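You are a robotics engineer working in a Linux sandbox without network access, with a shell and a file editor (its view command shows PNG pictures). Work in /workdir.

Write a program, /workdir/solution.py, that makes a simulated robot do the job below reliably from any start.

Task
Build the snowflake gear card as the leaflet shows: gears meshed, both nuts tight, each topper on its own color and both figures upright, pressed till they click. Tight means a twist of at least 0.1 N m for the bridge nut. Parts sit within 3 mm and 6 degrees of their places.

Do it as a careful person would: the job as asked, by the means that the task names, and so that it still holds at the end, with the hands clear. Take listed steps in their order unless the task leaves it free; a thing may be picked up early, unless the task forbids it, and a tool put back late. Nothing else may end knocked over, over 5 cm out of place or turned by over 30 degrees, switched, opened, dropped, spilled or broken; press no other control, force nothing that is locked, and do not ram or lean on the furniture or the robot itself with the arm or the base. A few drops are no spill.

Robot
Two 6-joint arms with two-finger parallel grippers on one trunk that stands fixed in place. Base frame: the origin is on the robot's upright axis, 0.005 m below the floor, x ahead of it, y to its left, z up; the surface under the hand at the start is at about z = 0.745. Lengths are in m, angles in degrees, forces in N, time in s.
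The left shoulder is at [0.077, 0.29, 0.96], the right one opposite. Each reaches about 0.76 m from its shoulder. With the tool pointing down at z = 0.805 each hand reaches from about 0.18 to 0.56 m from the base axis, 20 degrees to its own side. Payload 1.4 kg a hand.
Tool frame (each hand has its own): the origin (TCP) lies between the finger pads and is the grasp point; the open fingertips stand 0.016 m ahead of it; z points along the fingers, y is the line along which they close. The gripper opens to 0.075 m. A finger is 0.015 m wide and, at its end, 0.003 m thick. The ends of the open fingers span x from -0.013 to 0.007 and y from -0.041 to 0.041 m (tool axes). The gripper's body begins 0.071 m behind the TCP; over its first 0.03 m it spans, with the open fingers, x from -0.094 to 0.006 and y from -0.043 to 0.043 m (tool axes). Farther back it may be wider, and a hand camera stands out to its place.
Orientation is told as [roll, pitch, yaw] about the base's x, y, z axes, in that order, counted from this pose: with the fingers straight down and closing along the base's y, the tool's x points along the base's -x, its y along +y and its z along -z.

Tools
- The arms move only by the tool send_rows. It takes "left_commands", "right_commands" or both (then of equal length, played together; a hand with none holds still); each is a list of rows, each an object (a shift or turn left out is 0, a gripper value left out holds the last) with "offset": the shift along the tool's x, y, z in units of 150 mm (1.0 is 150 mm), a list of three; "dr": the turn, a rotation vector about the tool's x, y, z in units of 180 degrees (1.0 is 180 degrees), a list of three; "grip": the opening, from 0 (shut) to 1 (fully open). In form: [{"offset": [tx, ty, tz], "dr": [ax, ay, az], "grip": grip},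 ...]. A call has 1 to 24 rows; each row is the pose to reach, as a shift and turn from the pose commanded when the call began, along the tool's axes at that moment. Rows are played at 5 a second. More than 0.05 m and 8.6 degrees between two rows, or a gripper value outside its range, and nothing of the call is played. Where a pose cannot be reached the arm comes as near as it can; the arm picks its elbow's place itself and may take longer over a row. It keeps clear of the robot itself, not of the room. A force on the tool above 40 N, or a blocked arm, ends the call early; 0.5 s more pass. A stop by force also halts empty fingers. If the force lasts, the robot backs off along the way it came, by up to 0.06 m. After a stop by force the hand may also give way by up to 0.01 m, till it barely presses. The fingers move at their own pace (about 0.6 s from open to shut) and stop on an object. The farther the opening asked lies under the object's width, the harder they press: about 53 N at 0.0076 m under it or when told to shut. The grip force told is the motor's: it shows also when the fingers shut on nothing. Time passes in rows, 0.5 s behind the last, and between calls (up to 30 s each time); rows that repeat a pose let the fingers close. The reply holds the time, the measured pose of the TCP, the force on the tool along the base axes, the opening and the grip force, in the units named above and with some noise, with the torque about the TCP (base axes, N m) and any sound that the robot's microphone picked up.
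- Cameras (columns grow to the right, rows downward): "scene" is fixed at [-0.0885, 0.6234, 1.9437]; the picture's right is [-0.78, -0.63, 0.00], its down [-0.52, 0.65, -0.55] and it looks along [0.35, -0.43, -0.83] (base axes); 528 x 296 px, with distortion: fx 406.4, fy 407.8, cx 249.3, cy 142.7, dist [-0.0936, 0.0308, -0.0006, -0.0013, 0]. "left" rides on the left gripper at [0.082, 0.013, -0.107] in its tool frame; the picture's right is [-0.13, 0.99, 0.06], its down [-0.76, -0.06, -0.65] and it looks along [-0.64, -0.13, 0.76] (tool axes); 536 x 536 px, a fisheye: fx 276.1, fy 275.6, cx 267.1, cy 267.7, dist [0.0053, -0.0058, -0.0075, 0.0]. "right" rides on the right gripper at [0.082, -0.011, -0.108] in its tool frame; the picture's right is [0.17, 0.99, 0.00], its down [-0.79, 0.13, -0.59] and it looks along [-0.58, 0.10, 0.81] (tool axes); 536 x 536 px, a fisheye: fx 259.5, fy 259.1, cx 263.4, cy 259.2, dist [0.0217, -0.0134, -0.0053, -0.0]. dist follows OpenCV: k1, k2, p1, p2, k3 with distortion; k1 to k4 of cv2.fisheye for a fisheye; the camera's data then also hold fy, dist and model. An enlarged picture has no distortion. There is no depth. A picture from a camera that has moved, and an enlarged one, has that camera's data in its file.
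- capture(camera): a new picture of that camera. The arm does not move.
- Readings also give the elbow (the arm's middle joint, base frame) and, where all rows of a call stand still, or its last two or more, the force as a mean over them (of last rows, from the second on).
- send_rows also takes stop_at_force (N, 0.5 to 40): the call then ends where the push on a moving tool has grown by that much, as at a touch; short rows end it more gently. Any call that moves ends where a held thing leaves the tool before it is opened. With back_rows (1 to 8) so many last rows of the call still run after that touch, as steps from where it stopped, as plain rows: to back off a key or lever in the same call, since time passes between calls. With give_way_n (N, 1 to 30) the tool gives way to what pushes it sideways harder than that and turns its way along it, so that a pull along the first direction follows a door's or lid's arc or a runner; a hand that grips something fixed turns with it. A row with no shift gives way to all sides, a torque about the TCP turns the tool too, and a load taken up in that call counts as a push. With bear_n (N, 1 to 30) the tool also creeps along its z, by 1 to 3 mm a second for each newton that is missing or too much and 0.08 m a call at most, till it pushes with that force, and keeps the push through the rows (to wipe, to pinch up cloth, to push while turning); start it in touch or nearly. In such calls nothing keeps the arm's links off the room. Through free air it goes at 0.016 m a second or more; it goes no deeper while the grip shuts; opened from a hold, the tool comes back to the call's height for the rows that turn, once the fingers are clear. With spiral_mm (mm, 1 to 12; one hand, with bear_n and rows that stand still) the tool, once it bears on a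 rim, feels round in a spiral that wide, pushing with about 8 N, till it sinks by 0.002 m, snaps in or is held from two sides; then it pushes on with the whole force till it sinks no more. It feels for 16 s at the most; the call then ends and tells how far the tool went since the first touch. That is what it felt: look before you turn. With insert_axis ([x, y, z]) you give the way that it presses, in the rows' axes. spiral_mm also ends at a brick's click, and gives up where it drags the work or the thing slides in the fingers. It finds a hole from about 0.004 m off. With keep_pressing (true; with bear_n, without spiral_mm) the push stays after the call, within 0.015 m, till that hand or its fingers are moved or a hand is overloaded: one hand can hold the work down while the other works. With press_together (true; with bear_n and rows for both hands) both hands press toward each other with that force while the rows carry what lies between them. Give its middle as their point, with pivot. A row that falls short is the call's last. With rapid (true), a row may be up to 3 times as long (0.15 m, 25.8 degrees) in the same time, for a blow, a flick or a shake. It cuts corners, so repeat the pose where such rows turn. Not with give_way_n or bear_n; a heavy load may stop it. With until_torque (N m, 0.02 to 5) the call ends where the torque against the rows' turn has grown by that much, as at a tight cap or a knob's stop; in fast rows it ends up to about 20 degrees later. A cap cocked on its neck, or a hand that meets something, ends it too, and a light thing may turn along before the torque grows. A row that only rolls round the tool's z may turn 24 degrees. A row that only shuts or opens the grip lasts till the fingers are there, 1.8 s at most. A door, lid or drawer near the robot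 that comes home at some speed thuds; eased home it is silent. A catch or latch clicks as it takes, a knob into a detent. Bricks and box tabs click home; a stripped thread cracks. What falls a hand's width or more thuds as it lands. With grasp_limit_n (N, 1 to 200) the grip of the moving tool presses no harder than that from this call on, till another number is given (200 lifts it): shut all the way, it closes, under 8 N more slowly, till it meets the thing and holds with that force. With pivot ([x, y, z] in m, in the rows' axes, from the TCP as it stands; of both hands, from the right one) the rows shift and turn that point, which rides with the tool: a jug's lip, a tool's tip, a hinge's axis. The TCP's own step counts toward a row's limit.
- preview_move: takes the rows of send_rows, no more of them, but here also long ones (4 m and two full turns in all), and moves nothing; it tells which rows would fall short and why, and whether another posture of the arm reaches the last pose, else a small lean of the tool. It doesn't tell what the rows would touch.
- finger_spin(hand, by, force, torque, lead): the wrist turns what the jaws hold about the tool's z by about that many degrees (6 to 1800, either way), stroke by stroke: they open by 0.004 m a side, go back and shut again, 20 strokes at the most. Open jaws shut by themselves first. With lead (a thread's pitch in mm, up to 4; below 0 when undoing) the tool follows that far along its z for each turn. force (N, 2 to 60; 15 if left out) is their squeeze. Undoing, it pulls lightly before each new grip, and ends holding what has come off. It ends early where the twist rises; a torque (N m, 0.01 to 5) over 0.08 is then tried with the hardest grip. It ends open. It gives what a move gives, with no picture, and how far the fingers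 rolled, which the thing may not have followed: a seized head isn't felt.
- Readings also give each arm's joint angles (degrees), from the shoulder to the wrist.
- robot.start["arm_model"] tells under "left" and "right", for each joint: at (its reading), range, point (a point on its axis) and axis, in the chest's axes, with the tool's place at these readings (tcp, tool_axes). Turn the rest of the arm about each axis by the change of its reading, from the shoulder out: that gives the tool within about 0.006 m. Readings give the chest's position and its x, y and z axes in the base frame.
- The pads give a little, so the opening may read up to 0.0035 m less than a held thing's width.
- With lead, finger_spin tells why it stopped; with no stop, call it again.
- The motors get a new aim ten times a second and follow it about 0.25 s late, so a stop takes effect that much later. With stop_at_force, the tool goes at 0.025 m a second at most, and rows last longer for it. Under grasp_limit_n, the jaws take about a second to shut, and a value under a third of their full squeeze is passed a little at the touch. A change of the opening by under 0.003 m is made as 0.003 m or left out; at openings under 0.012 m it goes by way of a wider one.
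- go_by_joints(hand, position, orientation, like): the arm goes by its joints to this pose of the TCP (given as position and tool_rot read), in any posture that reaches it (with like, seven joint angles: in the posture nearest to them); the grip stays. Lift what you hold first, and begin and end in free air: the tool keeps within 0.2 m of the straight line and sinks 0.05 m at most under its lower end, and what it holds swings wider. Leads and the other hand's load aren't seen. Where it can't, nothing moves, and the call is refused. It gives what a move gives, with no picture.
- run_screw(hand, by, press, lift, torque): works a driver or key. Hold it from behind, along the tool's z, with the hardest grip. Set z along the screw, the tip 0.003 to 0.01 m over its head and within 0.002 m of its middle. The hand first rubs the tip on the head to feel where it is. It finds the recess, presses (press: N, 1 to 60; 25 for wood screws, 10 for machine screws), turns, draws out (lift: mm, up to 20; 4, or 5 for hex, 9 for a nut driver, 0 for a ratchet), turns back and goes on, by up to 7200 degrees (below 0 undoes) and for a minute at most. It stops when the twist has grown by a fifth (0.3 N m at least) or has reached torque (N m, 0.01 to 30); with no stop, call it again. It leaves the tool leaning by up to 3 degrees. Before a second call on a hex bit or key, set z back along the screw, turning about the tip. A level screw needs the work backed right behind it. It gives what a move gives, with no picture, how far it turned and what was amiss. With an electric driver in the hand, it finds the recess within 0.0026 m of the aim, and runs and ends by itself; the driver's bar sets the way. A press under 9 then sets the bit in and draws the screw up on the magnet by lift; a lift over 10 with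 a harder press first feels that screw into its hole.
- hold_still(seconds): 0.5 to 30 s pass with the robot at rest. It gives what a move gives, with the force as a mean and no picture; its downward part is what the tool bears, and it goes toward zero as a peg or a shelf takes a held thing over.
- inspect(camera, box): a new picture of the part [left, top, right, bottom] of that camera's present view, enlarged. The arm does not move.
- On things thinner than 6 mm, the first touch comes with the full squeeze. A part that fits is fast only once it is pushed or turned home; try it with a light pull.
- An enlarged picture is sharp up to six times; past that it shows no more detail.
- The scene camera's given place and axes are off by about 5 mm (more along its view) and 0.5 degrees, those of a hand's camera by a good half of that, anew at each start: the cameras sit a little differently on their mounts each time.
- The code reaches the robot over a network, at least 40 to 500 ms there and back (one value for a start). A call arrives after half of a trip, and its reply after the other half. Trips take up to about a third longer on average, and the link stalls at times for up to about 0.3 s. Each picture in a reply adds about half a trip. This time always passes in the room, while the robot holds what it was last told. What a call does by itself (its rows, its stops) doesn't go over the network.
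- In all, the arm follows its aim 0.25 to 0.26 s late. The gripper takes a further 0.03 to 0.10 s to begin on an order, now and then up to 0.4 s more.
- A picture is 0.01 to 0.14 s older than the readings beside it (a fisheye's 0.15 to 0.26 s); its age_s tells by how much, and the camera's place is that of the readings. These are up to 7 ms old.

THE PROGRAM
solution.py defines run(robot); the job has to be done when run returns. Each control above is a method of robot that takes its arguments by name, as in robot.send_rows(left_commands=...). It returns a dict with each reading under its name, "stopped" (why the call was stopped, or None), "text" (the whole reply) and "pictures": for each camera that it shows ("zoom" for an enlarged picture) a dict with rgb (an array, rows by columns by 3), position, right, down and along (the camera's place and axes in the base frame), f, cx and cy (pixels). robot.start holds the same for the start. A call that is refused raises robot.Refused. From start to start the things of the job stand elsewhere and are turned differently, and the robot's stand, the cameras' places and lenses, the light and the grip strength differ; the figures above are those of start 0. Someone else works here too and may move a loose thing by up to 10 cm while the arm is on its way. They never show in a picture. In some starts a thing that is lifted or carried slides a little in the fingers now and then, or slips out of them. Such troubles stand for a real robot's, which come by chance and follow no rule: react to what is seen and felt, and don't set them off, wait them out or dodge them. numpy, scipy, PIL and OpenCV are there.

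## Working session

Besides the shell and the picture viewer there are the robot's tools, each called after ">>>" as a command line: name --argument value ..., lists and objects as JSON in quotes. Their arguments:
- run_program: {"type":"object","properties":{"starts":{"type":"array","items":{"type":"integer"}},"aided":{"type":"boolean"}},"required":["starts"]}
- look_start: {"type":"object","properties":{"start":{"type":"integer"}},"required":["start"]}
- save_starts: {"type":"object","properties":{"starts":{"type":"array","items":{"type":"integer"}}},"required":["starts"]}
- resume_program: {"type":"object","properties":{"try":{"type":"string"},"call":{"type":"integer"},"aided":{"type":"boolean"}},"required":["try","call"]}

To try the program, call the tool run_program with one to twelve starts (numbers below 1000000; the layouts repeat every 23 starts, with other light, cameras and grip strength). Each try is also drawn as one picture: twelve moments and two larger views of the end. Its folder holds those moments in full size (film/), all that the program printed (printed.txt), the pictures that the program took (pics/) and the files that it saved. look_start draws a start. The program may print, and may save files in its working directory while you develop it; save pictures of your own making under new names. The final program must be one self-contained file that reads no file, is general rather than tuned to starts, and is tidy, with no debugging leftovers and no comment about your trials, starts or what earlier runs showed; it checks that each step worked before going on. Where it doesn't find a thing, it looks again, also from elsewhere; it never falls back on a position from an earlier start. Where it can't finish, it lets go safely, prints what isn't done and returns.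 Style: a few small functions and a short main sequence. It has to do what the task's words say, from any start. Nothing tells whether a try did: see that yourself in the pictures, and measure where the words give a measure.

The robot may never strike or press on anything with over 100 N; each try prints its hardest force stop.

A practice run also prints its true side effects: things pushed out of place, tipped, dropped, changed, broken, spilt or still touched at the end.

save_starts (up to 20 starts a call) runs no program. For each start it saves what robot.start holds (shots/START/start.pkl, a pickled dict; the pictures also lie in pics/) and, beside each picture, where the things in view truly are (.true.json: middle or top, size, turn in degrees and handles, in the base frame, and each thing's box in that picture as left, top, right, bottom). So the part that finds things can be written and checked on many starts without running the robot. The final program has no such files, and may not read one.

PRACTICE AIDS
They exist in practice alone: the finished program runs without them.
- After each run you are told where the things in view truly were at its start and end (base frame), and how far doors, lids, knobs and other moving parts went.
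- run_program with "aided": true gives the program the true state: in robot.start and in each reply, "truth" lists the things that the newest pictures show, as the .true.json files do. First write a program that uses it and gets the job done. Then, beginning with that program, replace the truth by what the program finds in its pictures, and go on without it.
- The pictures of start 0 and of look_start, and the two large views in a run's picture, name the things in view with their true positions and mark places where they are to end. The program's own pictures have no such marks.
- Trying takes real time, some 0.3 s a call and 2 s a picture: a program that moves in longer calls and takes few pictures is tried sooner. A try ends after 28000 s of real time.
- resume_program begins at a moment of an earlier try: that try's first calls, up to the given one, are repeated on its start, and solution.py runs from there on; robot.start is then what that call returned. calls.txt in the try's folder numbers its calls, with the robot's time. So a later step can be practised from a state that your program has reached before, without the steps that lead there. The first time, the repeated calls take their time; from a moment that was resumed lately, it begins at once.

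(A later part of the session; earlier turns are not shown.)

```bash
cd /workdir; cat src/a_core.py src/b_vision.py
```

```text
"""Builds the snowflake gear card.

Robot poses are in millimetres and radians. The kit is described in its own units (the card is
220 units long); how many millimetres a unit has is measured at the start.
"""
import contextlib
import functools
import itertools
import re

import cv2
import numpy as np
from numpy.linalg import inv, norm
from scipy import fft, ndimage, optimize
from scipy.spatial import KDTree
from scipy.spatial.transform import Rotation

DEG = np.pi / 180
X, Y, Z = np.eye(3)


class Trouble(Exception):
    """A step did not work out."""


class Stopped(Trouble):
    """The robot ended a move early."""


# ---------------------------------------------------------------- geometry

def frame(shift=(0, 0, 0), turn=(0, 0, 0)):
    pose = np.eye(4)
    pose[:3, :3] = cv2.Rodrigues(np.array(turn, float))[0]
    pose[:3, 3] = shift
    return pose


def apply(pose, points):
    return np.asarray(points, float) @ pose[:3, :3].T + pose[:3, 3]


def apply_each(poses, points):
    return points @ np.swapaxes(poses[..., :3, :3], -1, -2) + poses[..., None, :3, 3]


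def rotvec(pose):
    return Rotation.from_matrix(pose[:3, :3]).as_rotvec()


def yaw(pose):
    return np.arctan2(pose[1, 0] - pose[0, 1], pose[0, 0] + pose[1, 1])


def tilt(pose):
    return np.arccos(min(1, pose[2, 2]))


def wrap(angle, period=2 * np.pi):
    return (angle + period / 2) % period - period / 2


def between(a, b, share):
    """The pose that share of the straight way from a to b."""
    step = inv(a) @ b
    return a @ frame(step[:3, 3] * share, rotvec(step) * share)


def raised(pose, height):
    return frame(Z * height) @ pose


def hand_pose(point, heading, lean, roll=0):
    """The camera looks along heading; the fingers lean that way by lean, and sideways by roll."""
    return frame(point, Z * heading) @ frame(turn=X * roll) @ frame(turn=Y * (np.pi - lean))


# ---------------------------------------------------------------- arms

LINKS = [((0, 0, 0), Z), ((20, 0, 0), Y), ((0, 0, 264), Y), ((245, 0, 60), Y), ((0, 0, -73.9), X), ((0, 0, 0), Z)]
TOOL = frame((-44.5, 0, -166.4), Y * np.pi)
JOINT_RANGE = np.array([[-140, -85, -66, -175, -85, -116], [140, 110, 83, -3, 85, 116]]) * DEG
MID_POSTURE = np.array([0, 18, 18, -36, 0, 0]) * DEG
STIFFNESS = np.array([80, 80, 80, 10, 10, 10]) * 1e3      # N mm per radian
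FRICTION = np.array([.19, .98, .46, .43, .3, .26]) * DEG  # how far a joint trails its command
SAG = np.array([0, .19, .06, .06, 0, 0]) * DEG


class Arm:
    """One arm. `q` are the joints as read, `aim` as commanded; `pose` is where the hand truly is."""

    def __init__(self, robot, name):
        self.robot, self.name, self.partner = robot, name, None
        self.side = 1 if name == "left" else -1
        self.shoulder = np.array([60, 300 * self.side, 960.])
        self.errors = np.zeros((3, 6))                    # per joint: offset, flex, backlash
        self.slack, self.drift, self.fade = np.zeros(6), np.zeros(3), 50
        self.strain, self.clicked = 0, False
        self.q = self.aim = self.joints(self.read_pose(robot.start))
        self.read(robot.start)
        self.mount = self.told_mount = inv(self.read_pose(robot.start)) @ camera_pose(robot.start["pictures"][name])

    def chain(self, q, jacobian=True):
        """The hand's pose, and the Jacobian, at joints q."""
        pose, points, axes = frame(self.shoulder), [], []
        for (shift, axis), angle in zip(LINKS, q):
            pose = pose @ frame(shift, axis * angle)
            points.append(pose[:3, 3])
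            axes.append(pose[:3, :3] @ axis)
        pose = pose @ TOOL
        return (pose, np.c_[np.cross(axes, pose[:3, 3] - points), axes].T) if jacobian else pose

    def joints(self, poses):
        """The joints that give a pose, or each of many; NaN beyond the arm's length."""
        wrist = np.moveaxis(poses @ inv(TOOL), (-2, -1), (0, 1))
        x, y, z = (wrist[n, 3] - self.shoulder[n] for n in range(3))
        swing = np.arctan2(y, x)
        outward = wrist[0] * np.cos(swing) + wrist[1] * np.sin(swing)
        across = wrist[1] * np.cos(swing) - wrist[0] * np.sin(swing)
        pitch = np.arctan2(outward[2], wrist[2, 2])
        out, up = np.hypot(x, y) - 20 + 73.9 * np.sin(pitch), z + 73.9 * np.cos(pitch)
        fore = np.hypot(245, 60)
        cosine = (out ** 2 + up ** 2 - 264 ** 2 - fore ** 2) / (2 * 264 * fore)
        bend = np.arccos(np.where(abs(cosine) < 1, cosine, np.nan))
        lift = np.arctan2(out, up) - np.arctan2(fore * np.sin(bend), 264 + fore * cosine)
        elbow = bend - np.arctan2(245, 60)
        return np.stack([swing, lift, elbow, pitch - lift - elbow, -np.arcsin(np.clip(across[2], -1, 1)),
                         np.arctan2(across[0], across[1])], -1)

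    def error_terms(self, q, slack):
        """What each joint's offset, flex under the hand's weight and backlash are multiplied by."""
        pose, jacobian = self.chain(q)
        lever = -jacobian.T @ np.r_[Z, np.cross(pose[:3, :3] @ (-40, 0, -120), Z)] / 500
        return np.array([np.ones(6), lever, slack])

    def drift_at(self, q):
        """The hand lies a fixed way from where its joints put it, but less so as the elbow straightens."""
        outward = abs(self.drift[0] * np.cos(q[..., :1]) + self.drift[1] * np.sin(q[..., :1])) + 1e-6
        return self.drift * np.minimum(1, self.fade * np.sin((q[..., 2:3] + 1.33) / 2) / outward)

    def true_pose(self, q, terms=None):
        terms = self.error_terms(q, self.slack) if terms is None else terms
        return frame(self.drift_at(q)) @ self.chain(q + (self.errors * terms).sum(0), False)

    @property
    def pose(self):
        return self.true_pose(self.q)

    def readings(self, poses, error):
        drift, moved = self.drift, poses.copy()
        for _ in range(8):
            moved[..., :3, 3] = poses[..., :3, 3] - drift
            q = self.joints(moved) - error
            drift, before = self.drift_at(q), drift
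            if not (abs(drift - before) > .02).any():
                break
        return q

    def solve_roughly(self, poses):
        return self.readings(poses, (self.errors * self.error_terms(MID_POSTURE, np.zeros(6))).sum(0))

    def solve(self, pose):
        """The joint readings at which the hand is truly at a pose."""
        q = self.solve_roughly(pose)
        return self.readings(pose, (self.errors * self.error_terms(q, self.slack)).sum(0)) if np.isfinite(q).all() else q

    def margin(self, poses):
        """How far the joints stay from their limits at each pose; negative where it is out of reach."""
        q = self.solve_roughly(poses)
        return np.nan_to_num(np.minimum(q - JOINT_RANGE[0], JOINT_RANGE[1] - q).min(-1), nan=-1)

    def read_pose(self, reply):
        turn = Rotation.from_euler("xyz", reply[self.name + "_tool_rot"], degrees=True).as_rotvec()
        return frame(np.multiply(reply[self.name + "_position"], 1000), turn) @ frame(turn=Y * np.pi)

    def note(self, pose):
        q = self.joints(pose)
        self.q, self.slack = q, np.clip(self.slack + (q - self.q) / (.2 * DEG), -1, 1)

    def read(self, reply):
        self.note(self.read_pose(reply))
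        self.width, self.twist = reply[self.name + "_gripper_width"] * 1000, reply[self.name + "_torque"][2]
        return reply

    def call(self, control, **arguments):
        try:
            reply = getattr(self.robot, control)(**arguments)
        except self.robot.Refused as refusal:
            raise Trouble(refusal) from None
        self.clicked |= bool(re.search("^heard.*(snap|click)", reply["text"], re.MULTILINE))
        return reply

    def resync(self, aim):
        """Commands an absolute pose, so that the commanded pose is known again."""
        pose, self.aim, self.strain = self.chain(aim, False), self.q, 0
        angles = Rotation.from_matrix((pose @ frame(turn=Y * np.pi))[:3, :3]).as_euler("xyz", degrees=True)
        with contextlib.suppress(Trouble):
            self.read(self.call("go_by_joints", hand=self.name, position=(pose[:3, 3] / 1000).tolist(), orientation=angles.tolist()))
            self.aim = aim

    def divide(self, a, b, rapid):
        """The rows that lead from one aim to the next."""
        size = np.max(norm((self.chain(a)[1] @ (b - a)).reshape(2, 3), axis=1) / (40, .14))
        return np.linspace(a, b, int(size / (3 if rapid else 1)) + 2)[1:]

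    def play(self, aims, opening=None, **options):
        """Commands the joint aims, five a second."""
        if not np.isfinite(aims).all():
            raise Trouble("out of reach")
        aims = [step for a, b in zip([self.aim] + aims, aims) for step in self.divide(a, b, "rapid" in options)]
        grip = {} if opening is None else {"grip": float(np.clip(opening / 75, 0, 1))}
        for first in range(0, len(aims), 24):
            batch, origin = aims[first:first + 24], inv(self.chain(self.aim, False))
            steps = [origin @ self.chain(aim, False) for aim in batch]
            rows = [{"offset": (s[:3, 3] / 150).round(9).tolist(), "dr": (rotvec(s) / np.pi).round(9).tolist(), **grip}
                    for s in steps]
            reply = self.read(self.call("send_rows", **{self.name + "_commands": rows}, **options))
            self.aim = batch[-1]
            if reply["stopped"] or "out of reach" in reply["text"]:
                self.partner.read(reply)
                for arm in (self.partner, self):
                    arm.resync(arm.q)
                raise Stopped(reply["stopped"]) if reply["stopped"] else Trouble("out of reach")

    def grip(self, opening):
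        try:
            self.play([self.aim], opening)
        except Trouble as trouble:
            if "force" in str(trouble) and opening < self.width:
                raise
            self.play([self.aim], opening)

    def press(self, force):
        """Pushes straight down with a force (N) on what the hand touches."""
        before, self.strain = self.strain, -force * self.chain(self.q)[1][2] / STIFFNESS
        self.play([self.aim + (self.strain - before) * share for share in (.25, .5, .75, 1, 1)])

    def relax(self):
        if np.any(self.strain):
            self.press(0)

    def follow(self, path, **options):
        """Runs through joint readings, leading each joint by its friction."""
        aims, last, lead, self.strain = [], self.q, np.zeros(6), 0
        for q in path:
            lead, last = np.clip(lead + (q - last) / (.03 * DEG), -1, 1), q
            aims.append(q + lead * FRICTION - SAG)
        TRACK(self, path, lead)
        self.play(aims + aims[-1:], **options)
        TRACK(self)

    def swing(self, pose, dodge=lambda pose: pose, **options):
        """Goes to a pose, all joints together; dodge shifts each pose on the way out of harm."""
        q = self.solve(pose)
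        if not np.isfinite(q).all():
            raise Trouble("out of reach")
        way = [self.true_pose(self.q + (q - self.q) * s) for s in np.linspace(0, 1, 30)]
        way = np.vstack([self.q, np.clip([self.solve(dodge(step)) for step in way], *JOINT_RANGE), q])
        way = way[np.isfinite(way).all(1)]
        speeds = np.array([self.chain(a)[1] @ (b - a) for a, b in zip(way, way[1:])])
        rows = np.r_[0, np.cumsum(np.maximum(norm(speeds[:, :3], axis=1) / 20, norm(speeds[:, 3:], axis=1) / (4 * DEG)))]
        times = eased(int(rows[-1]) + 2) * rows[-1]
        self.follow(np.transpose([np.interp(times, rows, joint) for joint in way.T]), **options)

    def glide(self, pose, pace=8, **options):
        """Goes to a pose along a straight line, by about pace mm a row."""
        here = self.pose
        step = inv(here) @ pose
        count = int(max(norm(step[:3, 3]) / pace, norm(rotvec(step)) / (4 * DEG))) + 2
        shift = self.q - self.solve(here)
        self.follow([self.solve(between(here, pose, s)) + shift for s in eased(count)], **options)

    def lift(self, height):
        self.glide(raised(self.pose, height))

    def lower(self, pose, height, bias=(0, 0, 0), **options):
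        """Comes straight down to a pose from that height, aiming off by bias."""
        heights = height * np.r_[1, 1, 1 - eased(int(height / 3) + 2)]
        self.follow([self.solve(frame(Z * step + bias) @ pose) for step in heights], **options)
        LOG("   lower %.0f" % height, (self.pose - pose)[:3, 3], "bias", np.array(bias))

    def shot(self, picture):
        self.note(camera_pose(picture) @ inv(self.told_mount))
        return Shot(picture, self)

    def look(self):
        return self.shot(self.call("capture", camera=self.name)["pictures"][self.name])

    def zoom(self, point, radius):
        """An enlarged picture of what lies within radius of a point."""
        lens = Shot(self.robot.start["pictures"][self.name], self)
        centre = apply(inv(lens.pose), point)
        pixels = lens.project(centre + radius * np.array([X, -X, Y, -Y]))
        half = np.clip(np.ptp(pixels, axis=0).max() / 2, 45, 200)
        middle = np.clip(pixels.mean(0), half, np.array(lens.rgb.shape[1::-1]) - half - 1)
        box = np.r_[middle - half, middle + half].astype(int).tolist()
        return self.shot(self.call("inspect", camera=self.name, box=box)["pictures"]["zoom"])


def eased(count):
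    return (1 - np.cos(np.arange(1, count + 1) * np.pi / count)) / 2


# ---------------------------------------------------------------- pictures

PLATE_FRONT, PLATE_TOP = 166, 862
FINGER = np.array([(7, -.5, 15), (-3, -.5, 15), (7, 3, 15), (-3, 3, 15), (7, 23, -53), (7, 0, -70),
                   (-60, 0, -60), (-60, 12, -60)])


def camera_pose(picture):
    axes = np.array([picture["right"], picture["down"], picture["along"]]).T
    return frame(np.multiply(picture["position"], 1000), Rotation.from_matrix(axes).as_rotvec())


def past_plate(points, eye):
    """Which lines of sight pass in front of the robot's mounting plate."""
    share = np.clip((PLATE_TOP - points[..., 2]) / (eye[..., 2] - points[..., 2]), 0, 1)
    return points[..., 0] + (eye[..., 0] - points[..., 0]) * share > PLATE_FRONT + 2


class Shot:
    """A picture from a hand camera, with the arm's state when it was taken."""

    def __init__(self, picture, arm):
        self.arm, self.q, self.width = arm, arm.q, arm.width
        self.terms = arm.error_terms(arm.q, arm.slack)
        self.rgb = picture["rgb"]
        self.focal = np.array([picture["f"], picture.get("fy", picture["f"])])
        self.centre = np.array([picture["cx"], picture["cy"]])
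        self.bend = np.r_[picture["dist"][::-1], 1] if picture.get("model") == "fisheye" else None
        self.clear = None

    @property
    def pose(self):
        return self.arm.true_pose(self.q, self.terms) @ self.arm.mount

    def project(self, points):
        """Pixels of points given in the camera's frame."""
        if self.bend is None:
            return points[..., :2] / np.maximum(points[..., 2:], 1) * self.focal + self.centre
        off_axis = norm(points[..., :2], axis=-1, keepdims=True) + 1e-9
        angle = np.minimum(np.arctan2(off_axis, points[..., 2:]), 1.4)
        return points[..., :2] / off_axis * angle * np.polyval(self.bend, angle ** 2) * self.focal + self.centre

    def shows(self, points):
        """Which points (camera's frame) lie in the picture and not behind the robot's own parts."""
        if self.clear is None:
            self.clear = self.unhidden()
        pixels, camera = np.clip(self.project(points), 0, np.array(self.clear.shape[::-1]) - 1).round().astype(int), self.pose
        return (self.clear[pixels[..., 1], pixels[..., 0]] > 0) & past_plate(apply(camera, points), camera[:3, 3])

    def unhidden(self):
        clear = np.zeros(self.rgb.shape[:2], np.uint8)
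        clear[1:-1, 1:-1] = 1
        if self.bend is not None:
            rows, columns = np.indices(clear.shape)
            clear[np.hypot(columns - self.centre[0], rows - self.centre[1]) > 1.06 * self.focal[0]] = 0
        solids = [(FINGER + Y * self.width / 2) * (1, side, 1) for side in (1, -1)]
        for solid in solids + [list(itertools.product((7, -94), (55, -55), (-66, -160)))]:
            pixels = self.project(apply(inv(self.arm.mount), solid))
            cv2.fillConvexPoly(clear, cv2.convexHull(pixels.astype(np.int32)), 0)
        return cv2.erode(clear, np.ones((7, 7), np.uint8))

    def colours(self, pixels):
        return cv2.remap(self.rgb, pixels.astype(np.float32), None, cv2.INTER_CUBIC,
                         borderMode=cv2.BORDER_REPLICATE).astype(np.float32)

    def flattened(self, plane, xs, ys):
        """The picture laid onto a plane (a pose in the camera's frame), and where that is seen."""
        points = apply(plane, np.stack(np.meshgrid(xs, ys, 0), -1)[:, :, 0])
        return self.colours(self.project(points)), self.shows(points)


# ---------------------------------------------------------------- edge models
# An edge sample is a row of: point, direction along the edge, and the way the colour changes across
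# it from its left to its right as the camera sees it (zero where any change will do).

ANY, DARKER, LIGHTER = (0, 0, 0), (-.5, -1, -.25), (.5, 1, .25)


def polyline(corners, z=0, change=ANY, step=1.0, closed=True):
    corners = np.c_[corners.real, corners.imag] if np.iscomplexobj(corners) else np.array(corners, float)
    if corners.shape[1] == 2:
        corners = np.c_[corners, np.full(len(corners), z)]
    samples = []
    for a, b in list(zip(corners, np.roll(corners, -1, 0)))[:None if closed else -1]:
        count = max(1, round(norm(b - a) / step))
        samples += [np.r_[a + (b - a) * (n + .5) / count, (b - a) / norm(b - a), change] for n in range(count)]
    return np.array(samples)


def rectangle(x, y, *style):
    return polyline([(-x, -y), (x, -y), (x, y), (-x, y)], *style)


def circle(radius, z, change=ANY, centre=(0, 0), step=1.0):
    angles = np.linspace(0, 2 * np.pi, int(2 * np.pi * radius / step), endpoint=False)
    c, s, zero = np.cos(angles), np.sin(angles), 0 * angles
    return np.c_[centre[0] + radius * c, centre[1] + radius * s, zero + z, -s, c, zero, np.tile(change, (len(c), 1))]


def flanks(post, eye):
    """The two upright outlines of a cylinder (x, y, radius, foot, top) seen from eye."""
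    x, y, radius, foot, top = post
    toward = np.arctan2(eye[1] - y, eye[0] - x)
    spread = np.arccos(min(1, radius / np.hypot(eye[0] - x, eye[1] - y)))
    return np.array([(x + radius * np.cos(a), y + radius * np.sin(a), z, 0, 0, 1, *ANY)
                     for a in (toward - spread, toward + spread) for z in np.arange(foot + .5, top, .8)]).reshape(-1, 9)


def behind(points, posts, eye):
    """Which points the cylinders hide from eye."""
    hidden = np.zeros(len(points), bool)
    ray = eye - points
    for x, y, radius, foot, top in posts:
        low, high = ((level - points[:, 2]) / np.maximum(ray[:, 2], 1e-6) for level in (foot, top))
        offset = points[:, :2] - (x, y)
        nearest = np.clip(-(offset * ray[:, :2]).sum(1) / (ray[:, :2] ** 2).sum(1), np.maximum(low, 0), high)
        hidden |= (high > 1e-4) & (norm(offset + nearest[:, None] * ray[:, :2], axis=1) < radius - .05)
    return hidden


class Shape:
    """Edge samples, cylinders whose outlines count as edges too, and cylinders that only hide."""

    def __init__(self, edges, posts=(), covers=()):
        self.edges, self.posts, self.covers = np.vstack(edges), list(posts), list(covers)

    def seen_from(self, eye):
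        samples = np.vstack([self.edges] + [flanks(post, eye) for post in self.posts])
        return samples[~behind(samples[:, :3], self.posts + self.covers, eye)]


def find_edges(shot, pose, samples, reach):
    """Searches across each sample, up to reach pixels.

    Returns the edge's pixel, its normal, its strength, and how much it brightens along the normal (-1 to 1).
    """
    pixels = shot.project(apply(pose, samples[:, :3]))
    along = shot.project(apply(pose, samples[:, :3] + .01 * samples[:, 3:6])) - pixels
    normals = along[:, ::-1] * (-1, 1) / (norm(along, axis=1, keepdims=True) + 1e-12)
    steps = np.arange(-reach - 3, reach + 3.1, .5)
    profile = shot.colours(pixels[:, None] + steps[:, None] * normals[:, None])
    slope = ndimage.gaussian_filter1d(profile, 1.8, axis=1, order=1)
    change, rows = samples[:, None, 6:], np.arange(len(samples))
    response = np.where(change.any(2), (slope * change).sum(2), norm(slope, axis=2))
    peaks = np.maximum(response, 0) * (response == ndimage.maximum_filter1d(response, 3, axis=1))
    best = np.argmax((np.sqrt(peaks) * np.exp(-(steps / reach) ** 2 / 2))[:, 5:-5], 1) + 5
    a, b, c = (response[rows, best + n] for n in (-1, 0, 1))
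    found = steps[best] + np.clip((a - c) / (a - 2 * b + c - 1e-9), -1, 1) / 4
    before, after = (profile[rows, best + n].mean(1) + 10 for n in (-5, 5))
    edge = pixels + found[:, None] * normals
    a, b, c, d = (shot.colours((edge + i * normals + j * normals[:, ::-1] * (1, -1))[None])[0] for i in (-1, 1) for j in (-1, 1))
    aligned = norm(a - b + c - d, axis=1) < (.45 + .05 * reach) * norm(a + b - c - d, axis=1)
    return edge, normals, peaks[rows, best] * aligned, (after - before) / (after + before)


def fit(shot, shape, pose, unit, reaches, spread=(50, 50, 50, 1, 1, 1), own_hand=False):
    """Moves a shape's pose (in the camera's frame) onto the picture's edges.

    spread tells how far the pose given may be off along and about its own axes. Bright areas bleed into
    dark ones; by how much is fitted too. Returns the pose and the share of the edges in view that were met.
    """
    first, size, bleed = pose, np.diag([unit, unit, unit, 1]), 0
    prior, sharp = 1 / np.square([*spread, .5]), .5 if shot.bend is not None else 1.
    for reach in reaches:
        samples = shape.seen_from(inv(pose)[:3, 3] / unit)
        samples = samples[shot.shows(apply(pose @ size, samples[:, :3])) | own_hand]
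        if len(samples) < 20:
            return first, 0
        edge, normals, strength, rise = find_edges(shot, pose @ size, samples, reach)
        points = samples[:, :3] * unit

        def misses(shift=0):
            return ((shot.project(apply(pose, points + shift)) - edge) * normals).sum(1) - (bleed + .3) * rise

        pull = np.stack([misses(.01 * axis) - misses() for axis in (X, Y, Z)], 1) / .01
        jacobian = np.c_[pull, np.cross(points, pull), -rise]
        for width in (reach, reach / 2, max(reach / 4, sharp)):
            miss, moved = misses(), inv(first) @ pose
            weight = np.clip(strength / 4, 0, 1) / (1 + (miss / width) ** 2) ** 2 / (sharp + reach / 4) ** 2
            step = np.linalg.solve(jacobian.T * weight @ jacobian + np.diag(prior),
                                   -jacobian.T @ (weight * miss) - prior * np.r_[moved[:3, 3], rotvec(moved), bleed])
            pose, bleed = pose @ frame(step[:3], step[3:6]), bleed + step[6]
    return pose, np.mean((np.abs(misses()) < sharp) & (strength > 1))


def edge_field(shot, plane, unit, half):
    """The picture's edges on a plane, one cell a unit, as complex numbers of twice their angle."""
    spots = (np.arange(-2 * half, 2 * half) - .5) / 2 * unit
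    flat, seen = shot.flattened(inv(shot.pose) @ plane, spots, spots)
    flat = cv2.GaussianBlur(np.log(flat + 25), None, .8)
    slope = cv2.Sobel(flat, -1, 1, 0) + 1j * cv2.Sobel(flat, -1, 0, 1)
    energy = (abs(slope) ** 2).sum(2)
    field = -(slope ** 2).sum(2) / (energy + .02 + 6 * np.median(np.r_[energy[seen], 0])) * seen
    return field.reshape(2 * half, 2, 2 * half, 2).mean((1, 3)).astype(np.complex64)


def matches(field, edges, span):
    """How well edges on a plane match an edge field at each cell, and at which angle within the span."""
    spectrum, scores = fft.fft2(field), []
    angles = span * np.linspace(-.5, .5, int(span * norm(edges[:, :2], axis=1).mean() / 1.3) + 1, endpoint=False)
    for angle in angles:
        spots, along = ((edges[:, n] + 1j * edges[:, n + 1]) * np.exp(1j * angle) for n in (0, 3))
        pattern = np.zeros_like(field)
        np.add.at(pattern, (spots.imag.round().astype(int), spots.real.round().astype(int)), along ** 2 / len(edges))
        scores.append(fft.ifft2(spectrum * fft.fft2(pattern).conj()).real)
    return np.max(scores, 0), angles[np.argmax(scores, 0)]
```

```bash
cd /workdir; cat src/c_kit.py src/d_calib.py
```

```text
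# ---------------------------------------------------------------- the kit, in its own units

COLOURS = ["red", "green", "yellow", "blue", "pink", "teal"]
TINTS = [.95 + .08j, -.45 - .38j, .2 - .8j, -.25 + .36j, .32 + .08j, -.6 - .03j]
TEETH = [11, 17, 12, 18, 13, 15]
PINS = [(-68.24, 26.42), (-42.59, 14), (-15.84, 26.42), (12.03, 14), (40.95, 26.42), (66.64, 14)]
STUDS = [(-98.5, 20.2), (98.5, 20.2)]
PEGS = [(-66, -31.05), (66, -31.05)]
NUT_SEAT, TOPPER_SEAT = 12.4, 15.4
HEADINGS = np.arange(0, 360, 15) * DEG
MUG_PRINT = [(-13.9, 11.5), (-14.8, 10.7), (-15.5, 9.3), (-15.5, 4.2), (-13.5, -5.6), (-13.1, -10), (-12.4, -10.8),
             (-11.5, -11.4), (-9.4, -12.2), (-4.9, -12.9), (-.1, -12.8), (3.8, -12.1), (6.3, -11.1), (7.3, -10),
             (7.4, -8.2), (9.5, -7.7), (11.4, -6.6), (13.2, -5), (14.5, -3), (14.9, -1.5), (14.9, .2), (14.4, 2.1),
             (13.5, 3.6), (12.5, 4.5), (11.4, 4.9), (9.8, 5), (9.8, 8.5), (9.6, 9.9), (8.7, 11.1), (7, 12.2),
             (4.6, 13.1), (1.6, 13.8), (-1.5, 14.1), (-5, 14.1), (-8.3, 13.7), (-12.1, 12.6)]
MAN_PRINT = [(-2.7, 16.6), (-2.7, 14.4), (-4.1, 13.7), (-5.5, 12.4), (-6.5, 10.8), (-6.8, 9.1), (-6.7, 7.2),
             (-5.8, 5.3), (-3.9, 3.5), (-9.6, 2.4), (-10.8, 1.2), (-11, -.4), (-10.3, -1.6), (-8.9, -2.5), (-5.8, -1.9),
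             (-5.5, -5.3), (-7.8, -11), (-7.3, -11.1), (-7.5, -13.1), (-6.6, -14.8), (-5.1, -15.5), (-3.4, -15.3),
             (-2.2, -14), (-1.3, -11), (.8, -11), (1.9, -14.4), (3.4, -15.4), (5.1, -15.4), (6.6, -14.3), (7.1, -12.8),
             (6.8, -11.1), (7.4, -11), (5, -5.3), (5.2, -1.8), (7.7, -2.4), (9.1, -2.2), (10.3, -1), (10.4, .6),
             (9.8, 1.8), (8.8, 2.5), (3.3, 3.5), (5.2, 5.3), (6, 7.3), (6.2, 9.5), (5.4, 11.7), (6.5, 11.1),
             (6.4, 16.6), (2.8, 14.5), (2.1, 15), (.8, 14.6)]


class Kind(Shape):
    """A kind of part, described upright.

    mark: the middle of the edges that it is known by; period: the turn after which it looks the same;
    bars: the least match and share of edges that a find needs; solids: its body, as in `gap`;
    holds: where the fingertips take it (x, y, z, heading, width, what speaks against it);
    slide: the heights over its seat at which it meets its pin, and down to which it slides freely.
    """

    def __init__(self, name, edges, posts=(), *, mark=(0, 0, 0), period=2 * np.pi, bars=(), solids, holds=(), slide=(), count=1):
        super().__init__(edges, posts)
        self.name, self.mark, self.period, self.bars = name, np.array(mark), period, np.array(bars)
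        self.solids, self.holds, self.slide, self.count = solids, np.array(holds), np.array(slide), count
        self.radius, self.height = norm(self.edges[:, :2], axis=1).max(), self.edges[:, 2].max()
        around = self.edges - np.r_[mark, np.zeros(6)]
        self.pattern = around[(abs(around[:, 2]) < .5) & (norm(around[:, :2], axis=1) < 30)]


def all_round(z, width):
    return [(0, 0, z, heading, width, 0) for heading in HEADINGS]


def snow_line(u):
    return -10.5 + 3.15 * np.cos(u * 3 * np.pi / 220)


def card_kind():
    rim, u = rectangle(110, 52.57, 0, DARKER, 1.5), np.linspace(108, -108, 140)
    rim[rim[:, 1] > -10.5, 6:] = (.7, 0, -.7)
    posts = [(*at, radius, 0, top) for spots, radius, top in ((PINS, 1.93, 9.6), (STUDS, 2.3, 22.2), (PEGS, 2.65, 4)) for at in spots]
    return Kind("card", [rim, polyline(np.c_[u, snow_line(u)], 0, (-.7, -.7, 0), 2, False)],
                solids=[(0, 0, 0, -9, -2, 110, 52.57)] + posts)


def gear_kind(colour, teeth):
    flank = teeth + np.array([-2.45 + 1.53j, .15 + 1.29j, 2 + .56j])
    rim = np.outer(np.exp(2j * np.pi * np.arange(teeth) / teeth), np.r_[flank.conj(), flank[::-1]]).ravel()
    return Kind(colour + " gear", [polyline(rim, 4.75, step=.9), circle(2.72, 15.2, step=.4), circle(2.03, 19.1, step=.4)],
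                [(0, 0, 4.65, 4.75, 14.2), (0, 0, 2.72, 15.2, 18.4)], mark=(0, 0, 4.75), period=2 * np.pi / teeth,
                bars=(.22, .62), solids=[(0, 0, teeth + 2, 0, 4.75), (0, 0, 4.65, 0, 19.1)], holds=all_round(5.8, 9.3),
                slide=(9.6, 0))


def topper_kind():
    forks = [4.66 + np.array([1.3, 2.7]) * np.exp(.82j * side) for side in (1, -1)]
    strokes = [np.multiply(stroke, np.exp(1j * n * np.pi / 3))[::way]
               for stroke in [(1, 3.6), (6, 8.2)] + forks for n in range(6) for way in (1, -1)]
    flake = [polyline(ends - .41j * np.sign(np.diff(ends)), 8.9, DARKER, .9, False) for ends in strokes]
    return Kind("topper", flake + [circle(10.3, 8.73, step=.7), circle(10.45, 4.05, step=.7)], [(0, 0, 10.45, 4.05, 8.72)],
                mark=(0, 0, 8.9), period=np.pi / 3, bars=(.28, .53), solids=[(0, 0, 10.45, 0, 8.9)], holds=all_round(2.8, 20.9),
                slide=(3.7, .9), count=6)


def strip_kind():
    star = -84.05 + np.tile((6.18j, 2.68j), 5) * np.exp(1j * np.arange(10) * np.pi / 5)
    holes = [circle(5.5, 3.1, ANY, (u, v - 20.2)) for u, v in PINS] + [circle(2.88, 3.1, ANY, (u, 0), .6) for u, _ in STUDS]
    return Kind("strip", [rectangle(108.6, 16.26, 3.1, DARKER, 2), polyline(star, 3.1, LIGHTER, .4)] + holes,
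                mark=(-84, 0, 3.1), bars=(.42, .8), solids=[(0, 0, 0, 0, 3.1, 108.6, 16.26)],
                holds=[(u, 0, -3, heading, 32.5, (u / 20) ** 2) for u in range(-60, 61, 10) for heading in (0, np.pi)], slide=(12.9, 0))


def figure_kind(name, picture, solids, firm_headings):
    """A figure is its printed picture with a white border."""
    printed, holds = polyline(picture, 8.1, LIGHTER, .8), []
    edges = np.c_[printed[:, :3] + 1.2 * np.cross(printed[:, 3:6], Z), printed[:, 3:6], -printed[:, 6:]]
    edges = edges[KDTree(printed[:, :3]).query(edges[:, :3])[0] > 1.18]
    for heading in HEADINGS:
        along, across, _ = apply(frame(turn=-Z * heading), edges[:, :3]).T
        low, high = across[abs(along) < 6].min(), across[abs(along) < 6].max()
        middle = apply(frame(turn=Z * heading), (0, (low + high) / 2, 2.9))
        holds.append((*middle, heading, high - low, 0 if round(heading / DEG) % 180 in firm_headings else 12))
    return Kind(name, [printed, edges], mark=(0, 0, 8.1), bars=(.5, .72), solids=solids, holds=holds, slide=(4, .9))


GEARS = [gear_kind(*gear) for gear in zip(COLOURS, TEETH)]
CARD, TOPPER, STRIP = card_kind(), topper_kind(), strip_kind()
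SPACER = Kind("spacer", [circle(6.2, 9.3, step=.4), circle(2.65, 9.3, LIGHTER, step=.25), circle(6.2, 0, step=.8)],
              [(0, 0, 6.2, 0, 9.29)], mark=(0, 0, 9.3), period=0, bars=(.45, .76), solids=[(0, 0, 6.2, 0, 9.3)],
              holds=all_round(2.6, 12.4), slide=(22.2, 0), count=2)
NUT = Kind("nut", [circle(8.74, 9.3, step=.4), circle(2.53, 9.3, LIGHTER, step=.2), circle(9.19, 2.5, step=.8)],
           [(0, 0, 9.19, 2.5, 8.8)], mark=(0, 0, 9.3), period=0, bars=(.5, .62), solids=[(0, 0, 9.3, 0, 9.3)],
           holds=all_round(2.6, 18.6), slide=(9.8, 5.7), count=2)
MAN = figure_kind("gingerbread man", MAN_PRINT, [(0, 0, 3, 0, 8.1, 5.6, 14), (0, -.5, 3.5, 0, 8.1, 8.2, 0)], [90])
MUG = figure_kind("mug", MUG_PRINT, [(-2.6, 0, 6, 0, 8.1, 7.8, 8.6), (9.4, -1, 7, 0, 8.1)], [0, 90])
# Metal mirrors the dark hand over it, so that its hole may look lighter than its top.
BETWEEN_FINGERS = {kind: Shape([kind.edges * (np.arange(9) < 6)], kind.posts) for kind in (SPACER, NUT)}
SNAPPING = [TOPPER, MAN, MUG]
KINDS = [STRIP, *GEARS, MAN, MUG, TOPPER, NUT, SPACER]


# ---------------------------------------------------------------- finding things

def card_guess(shot, unit):
    """Where the card's blue sky over white snow best matches the picture (camera's frame)."""
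    xs, ys, height = np.arange(250, 800, 3), np.arange(-350, 350, 3), 755
    flat, seen = shot.flattened(inv(shot.pose) @ frame(Z * height), xs, ys)
    red, green, blue = np.moveaxis(np.log(flat + 4), 2, 0)
    sky = np.clip((blue - red - .05) / .1, 0, 1) * seen
    snow = np.clip((green - 4.5) / .4, 0, 1) * (red - green < .12) * (1 - sky) * seen
    x, y = np.meshgrid(*[np.arange(-60, 61) * 3 / unit] * 2)
    matches = []
    for angle in np.arange(-120, -59, 3) * DEG:
        u, v = x * np.cos(angle) + y * np.sin(angle), y * np.cos(angle) - x * np.sin(angle)
        inside, near = (abs(u) < 110) & (abs(v) < 52.57), (abs(u) < 125) & (abs(v) < 65)
        score = sum(cv2.filter2D(image, -1, np.float32(2 * (inside & area) - near), borderType=cv2.BORDER_CONSTANT)
                    for image, area in ((sky, v > snow_line(u)), (snow, v < snow_line(u))))
        _, best, _, (column, row) = cv2.minMaxLoc(score)
        matches.append((best, xs[column], ys[row], angle))
    _, x, y, angle = max(matches)
    return inv(shot.pose) @ frame((x, y, height), Z * angle)


def settle(shot, kind, pose, unit):
    """Fits a part that lies about there, level or leaning on something. Returns its pose and the share of edges met."""
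    leans = [(0, 0, 0)] + [(size * np.cos(way), size * np.sin(way), 0) for size in (.25, .55) for way in np.arange(8) * np.pi / 4]
    camera, fits, spread = shot.pose, [], (9, 9, 2 + norm(kind.mark[:2]) / 4, .05, .05, .3)
    pixels = round(shot.focal[0] * unit / norm(camera[:3, 3] - pose[:3, 3]))
    for lean in leans:
        guess = inv(camera) @ pose @ frame(kind.mark * unit, lean) @ frame(-kind.mark * unit)
        seen, share = fit(shot, kind, guess, unit, (4 + 2 * pixels, 3 + pixels, 3 + pixels // 2, 3, 2, 2), spread)
        fits.append((camera @ seen, share * (tilt(inv(guess) @ seen) < .4)))
        if not .3 < fits[0][1] < .9:
            break
    return max(fits, key=lambda found: found[1] - tilt(found[0]) / 4)


class Part:
    """A part as last seen. merit tells how sure the find is; tint is its colour as red + i blue, over green."""

    def __init__(self, kind, pose):
        self.kind, self.pose, self.merit, self.tint = kind, pose, 0, 0

    def off_colour(self, colour):
        ratio = np.log((self.tint + 1e-6) / TINTS[COLOURS.index(colour)])
        return np.hypot(ratio.real / 2, ratio.imag)

    @property
    def colour(self):
        return min(COLOURS, key=self.off_colour) if self.kind is TOPPER else None

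    def doubt(self, colour):
        """How much worse a colour, if any, fits than the best."""
        return self.off_colour(colour) - self.off_colour(self.colour) if colour else 0

    def gap(self, points, unit):
        local, crank = apply(inv(self.pose), points) / unit, [(0, 0, 8.5, 0, 17.4)] * (self.colour == "red")
        return np.min([gap(local, solid) for solid in self.kind.solids + crank], 0) * unit


def tint_of(shot, kind, pose, unit):
    radius = kind.solids[0][2] - (1.2 if kind is TOPPER else 5.5) if kind in GEARS + [TOPPER] else 4
    spots = np.vstack([kind.mark, circle(radius, kind.mark[2])[:, :3]])
    colours = np.log(shot.colours(shot.project(apply(inv(shot.pose) @ pose, spots * unit))[None])[0] + 10)
    red, green, blue = np.median(colours, 0) - (colours[0] if kind is TOPPER else 0)
    return red - green + 1j * (blue - green)


def in_view(shot, kind, pose, unit):
    return shot.shows(apply(inv(shot.pose) @ pose, (kind.pattern[:, :3] + kind.mark) * unit)).mean()


def leads(shot, kinds, plane, radius, unit):
    """Places on a plane that look like one of the kinds, best first: (match over the kind's bar, kind, pose)."""
    half, found = 4 * round(radius / unit / 4), []
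    field = edge_field(shot, plane, unit, half)
    for kind in kinds:
        score, angle = matches(field, kind.pattern, kind.period)
        for row, column in np.argwhere((score == ndimage.maximum_filter(score, 9)) & (score > .7 * kind.bars[0])):
            pose = plane @ frame(unit * np.array([column - half, row - half, 0]), Z * angle[row, column])
            found.append((score[row, column] / kind.bars[0], kind, pose @ frame(-kind.mark * unit)))
    return sorted(found, key=lambda lead: -lead[0])


def same_place(a, b, unit):
    return norm(apply(a.pose, a.kind.mark * unit)[:2] - apply(b.pose, b.kind.mark * unit)[:2]) < 10 * unit


def recognise(shot, hints, unit, patience=2):
    """The parts that bear out these leads; gives a kind up after so many false ones."""
    parts, failed = [], []
    for match, kind, pose in hints:
        part = Part(kind, pose)
        taken = any(same_place(part, other, unit) for other in parts)
        if taken or failed.count(kind) == patience or in_view(shot, kind, pose, unit) < .8:
            continue
        part.pose, share = settle(shot, kind, pose, unit)
        part.merit, part.tint = share - kind.bars[1], tint_of(shot, kind, part.pose, unit)
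        if part.merit > max(0, 1 - match) / 4 and (kind not in GEARS or part.off_colour(kind.name.split()[0]) < .8):
            parts.append(part)
        else:
            failed.append(kind)
    return parts


MAP = np.arange(-160, 160) * 2.5


def edge_map(shots, plane):
    fields = np.array([edge_field(shot, plane, MAP[1] - MAP[0], len(MAP) // 2) for shot in shots])
    return fields.sum(0) / np.maximum(1, (fields != 0).sum(0))


def find_board(field):
    """The board under the card and its two rests, as solids in the map's frame."""
    def side(profile, about):
        return MAP[np.argmax(ndimage.gaussian_filter1d(profile, 1) * np.exp(-((MAP - about) / 30) ** 4))]

    left, right = (side(-field.real[abs(MAP + 40) < 170].mean(0), about) for about in (-355, 355))
    front, back = (side(field.real.mean(1), about) for about in (-206, 127))
    middle, half = np.array([left + right, front + back]) / 2, np.array([right - left, back - front]) / 2
    return [(*middle, 0, -20, 0, *half)] + [(*(middle + half * (x, -.69)), 1, -20, 9, 4.3, 35) for x in (-.3, .3)]


def find_leaflet(field):
    """The line on which the leaflet stands: its pose in the map's frame, and half its length."""
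    found, rows, middle = [], abs(MAP - 175) < 35, len(MAP) // 2
    for angle in np.arange(-18, 18, .5):
        line = ndimage.rotate((field * np.exp(-2j * angle * DEG)).real, angle, reshape=False, order=1)[rows] - .35
        left, right = np.cumsum(line[:, middle::-1], 1)[:, :126], np.cumsum(line[:, middle:], 1)[:, :126]
        found += zip(left.max(1) + right.max(1) - MAP[rows] / 2, MAP[middle - left.argmax(1)],
                     MAP[middle + right.argmax(1)], MAP[rows], itertools.repeat(angle * DEG))
    _, left, right, away, angle = max(found)
    return frame(turn=Z * angle) @ frame(((left + right) / 2, away, 0)), (right - left) / 2


# ---------------------------------------------------------------- calibration

FINGER_OUTLINE = [[(6.5, 21.2, -46.7), (6.5, 9.5, -18.7)], [(6.5, 6.6, -8.7), (6.5, 3, 11.3)],
                  [(6.5, 2.2, 13.9), (6.5, 1, 13.9)], [(4.5, .1, 14.3), (-.5, .1, 14.3)],
                  [(-4.5, -.7, 11.3), (-29.5, -.65, -22.7)]]
USUAL_ERRORS = np.array([[0, -1, -.5, 0, 0, 0], [0, .9, 1.1, 1.2, 1.8, 0], [-.17, 0, 0, 0, -.07, -.05]]) * DEG
ERROR_SPREAD = np.array([[1, .7, .7, 3, 2, 2], [.1, .4, .5, .6, .6, .1], [.03, .03, .03, .05, .03, .03]]) * DEG


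def find_fingers(arm, shots):
    """Corrects the camera's place on the hand by the open fingers, which stand still in all pictures."""
    blend = Shot(arm.robot.start["pictures"][arm.name], arm)
    blend.rgb = np.mean([shot.rgb for shot in shots], 0).astype(np.uint8)
    fingers = Shape([polyline((np.add(line, Y * arm.width / 2) * (1, side, 1))[::side], change=LIGHTER,
                              step=norm(np.subtract(*line)) / 14, closed=False)
                     for line in FINGER_OUTLINE for side in (1, -1)])
    fits = [fit(blend, fingers, frame(shift) @ inv(arm.told_mount), 1, (14, 10, 6, 4, 2, 2), (6, 6, 6, 1e-4, 1e-4, 1e-4), True)
            for shift in itertools.product((-4, 4), (-4, 0, 4), [0])]
    arm.mount = inv(max(fits, key=lambda found: found[1])[0])


def set_errors(arm, mount, x):
    """Gives the arm the errors x, each counted in its usual spread."""
    arm.errors, arm.drift = USUAL_ERRORS + ERROR_SPREAD * x[:18].reshape(3, 6), np.zeros(3)
    arm.drift = (arm.chain(MID_POSTURE, False) - arm.true_pose(MID_POSTURE))[:3, 3] + 5 * x[18:21]
    arm.mount, arm.fade = frame(turn=x[21:24] * .3 * DEG) @ mount, 48 * np.exp(x[24] / 4)


def solve_errors(arms, views, unit):
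    """Fits the arms' errors, the card's pose and its size to views (shot, card's pose in the camera's frame)."""
    mounts, first = [arm.mount for arm in arms], views[0][0].pose @ views[0][1]

    def card(x):
        return frame(first[:3, 3] + 5 * x[:3], Z * (yaw(first) + x[3] * DEG))

    @functools.lru_cache(4)
    def arm_misses(n, x):
        set_errors(arms[n], mounts[n], (x := np.array(x))[5:])
        gaps = inv(card(x)) @ [shot.pose @ frame(seen[:3, 3] * x[4] / 100) @ seen for shot, seen in views if shot.arm is arms[n]]
        return np.c_[gaps[:, :3, 3] / .6, Rotation.from_matrix(gaps[:, :3, :3]).as_rotvec() / (.15 * DEG)]

    def misses(x):
        return np.vstack([arm_misses(n, (*x[:5], *own)) for n, own in enumerate(x[5:].reshape(2, -1))])

    x = np.zeros(55)
    for loss, scale in (("soft_l1", 20), ("cauchy", 3)):
        x = optimize.least_squares(lambda x: np.r_[misses(x).ravel(), x[5:]], x, loss=loss, f_scale=scale,
                                   max_nfev=15, ftol=.003, x_scale=10).x
    arm_misses.cache_clear()
    return card(x), unit * (1 + x[4] / 100), norm(misses(x)[:, :3], axis=1) * .6
```

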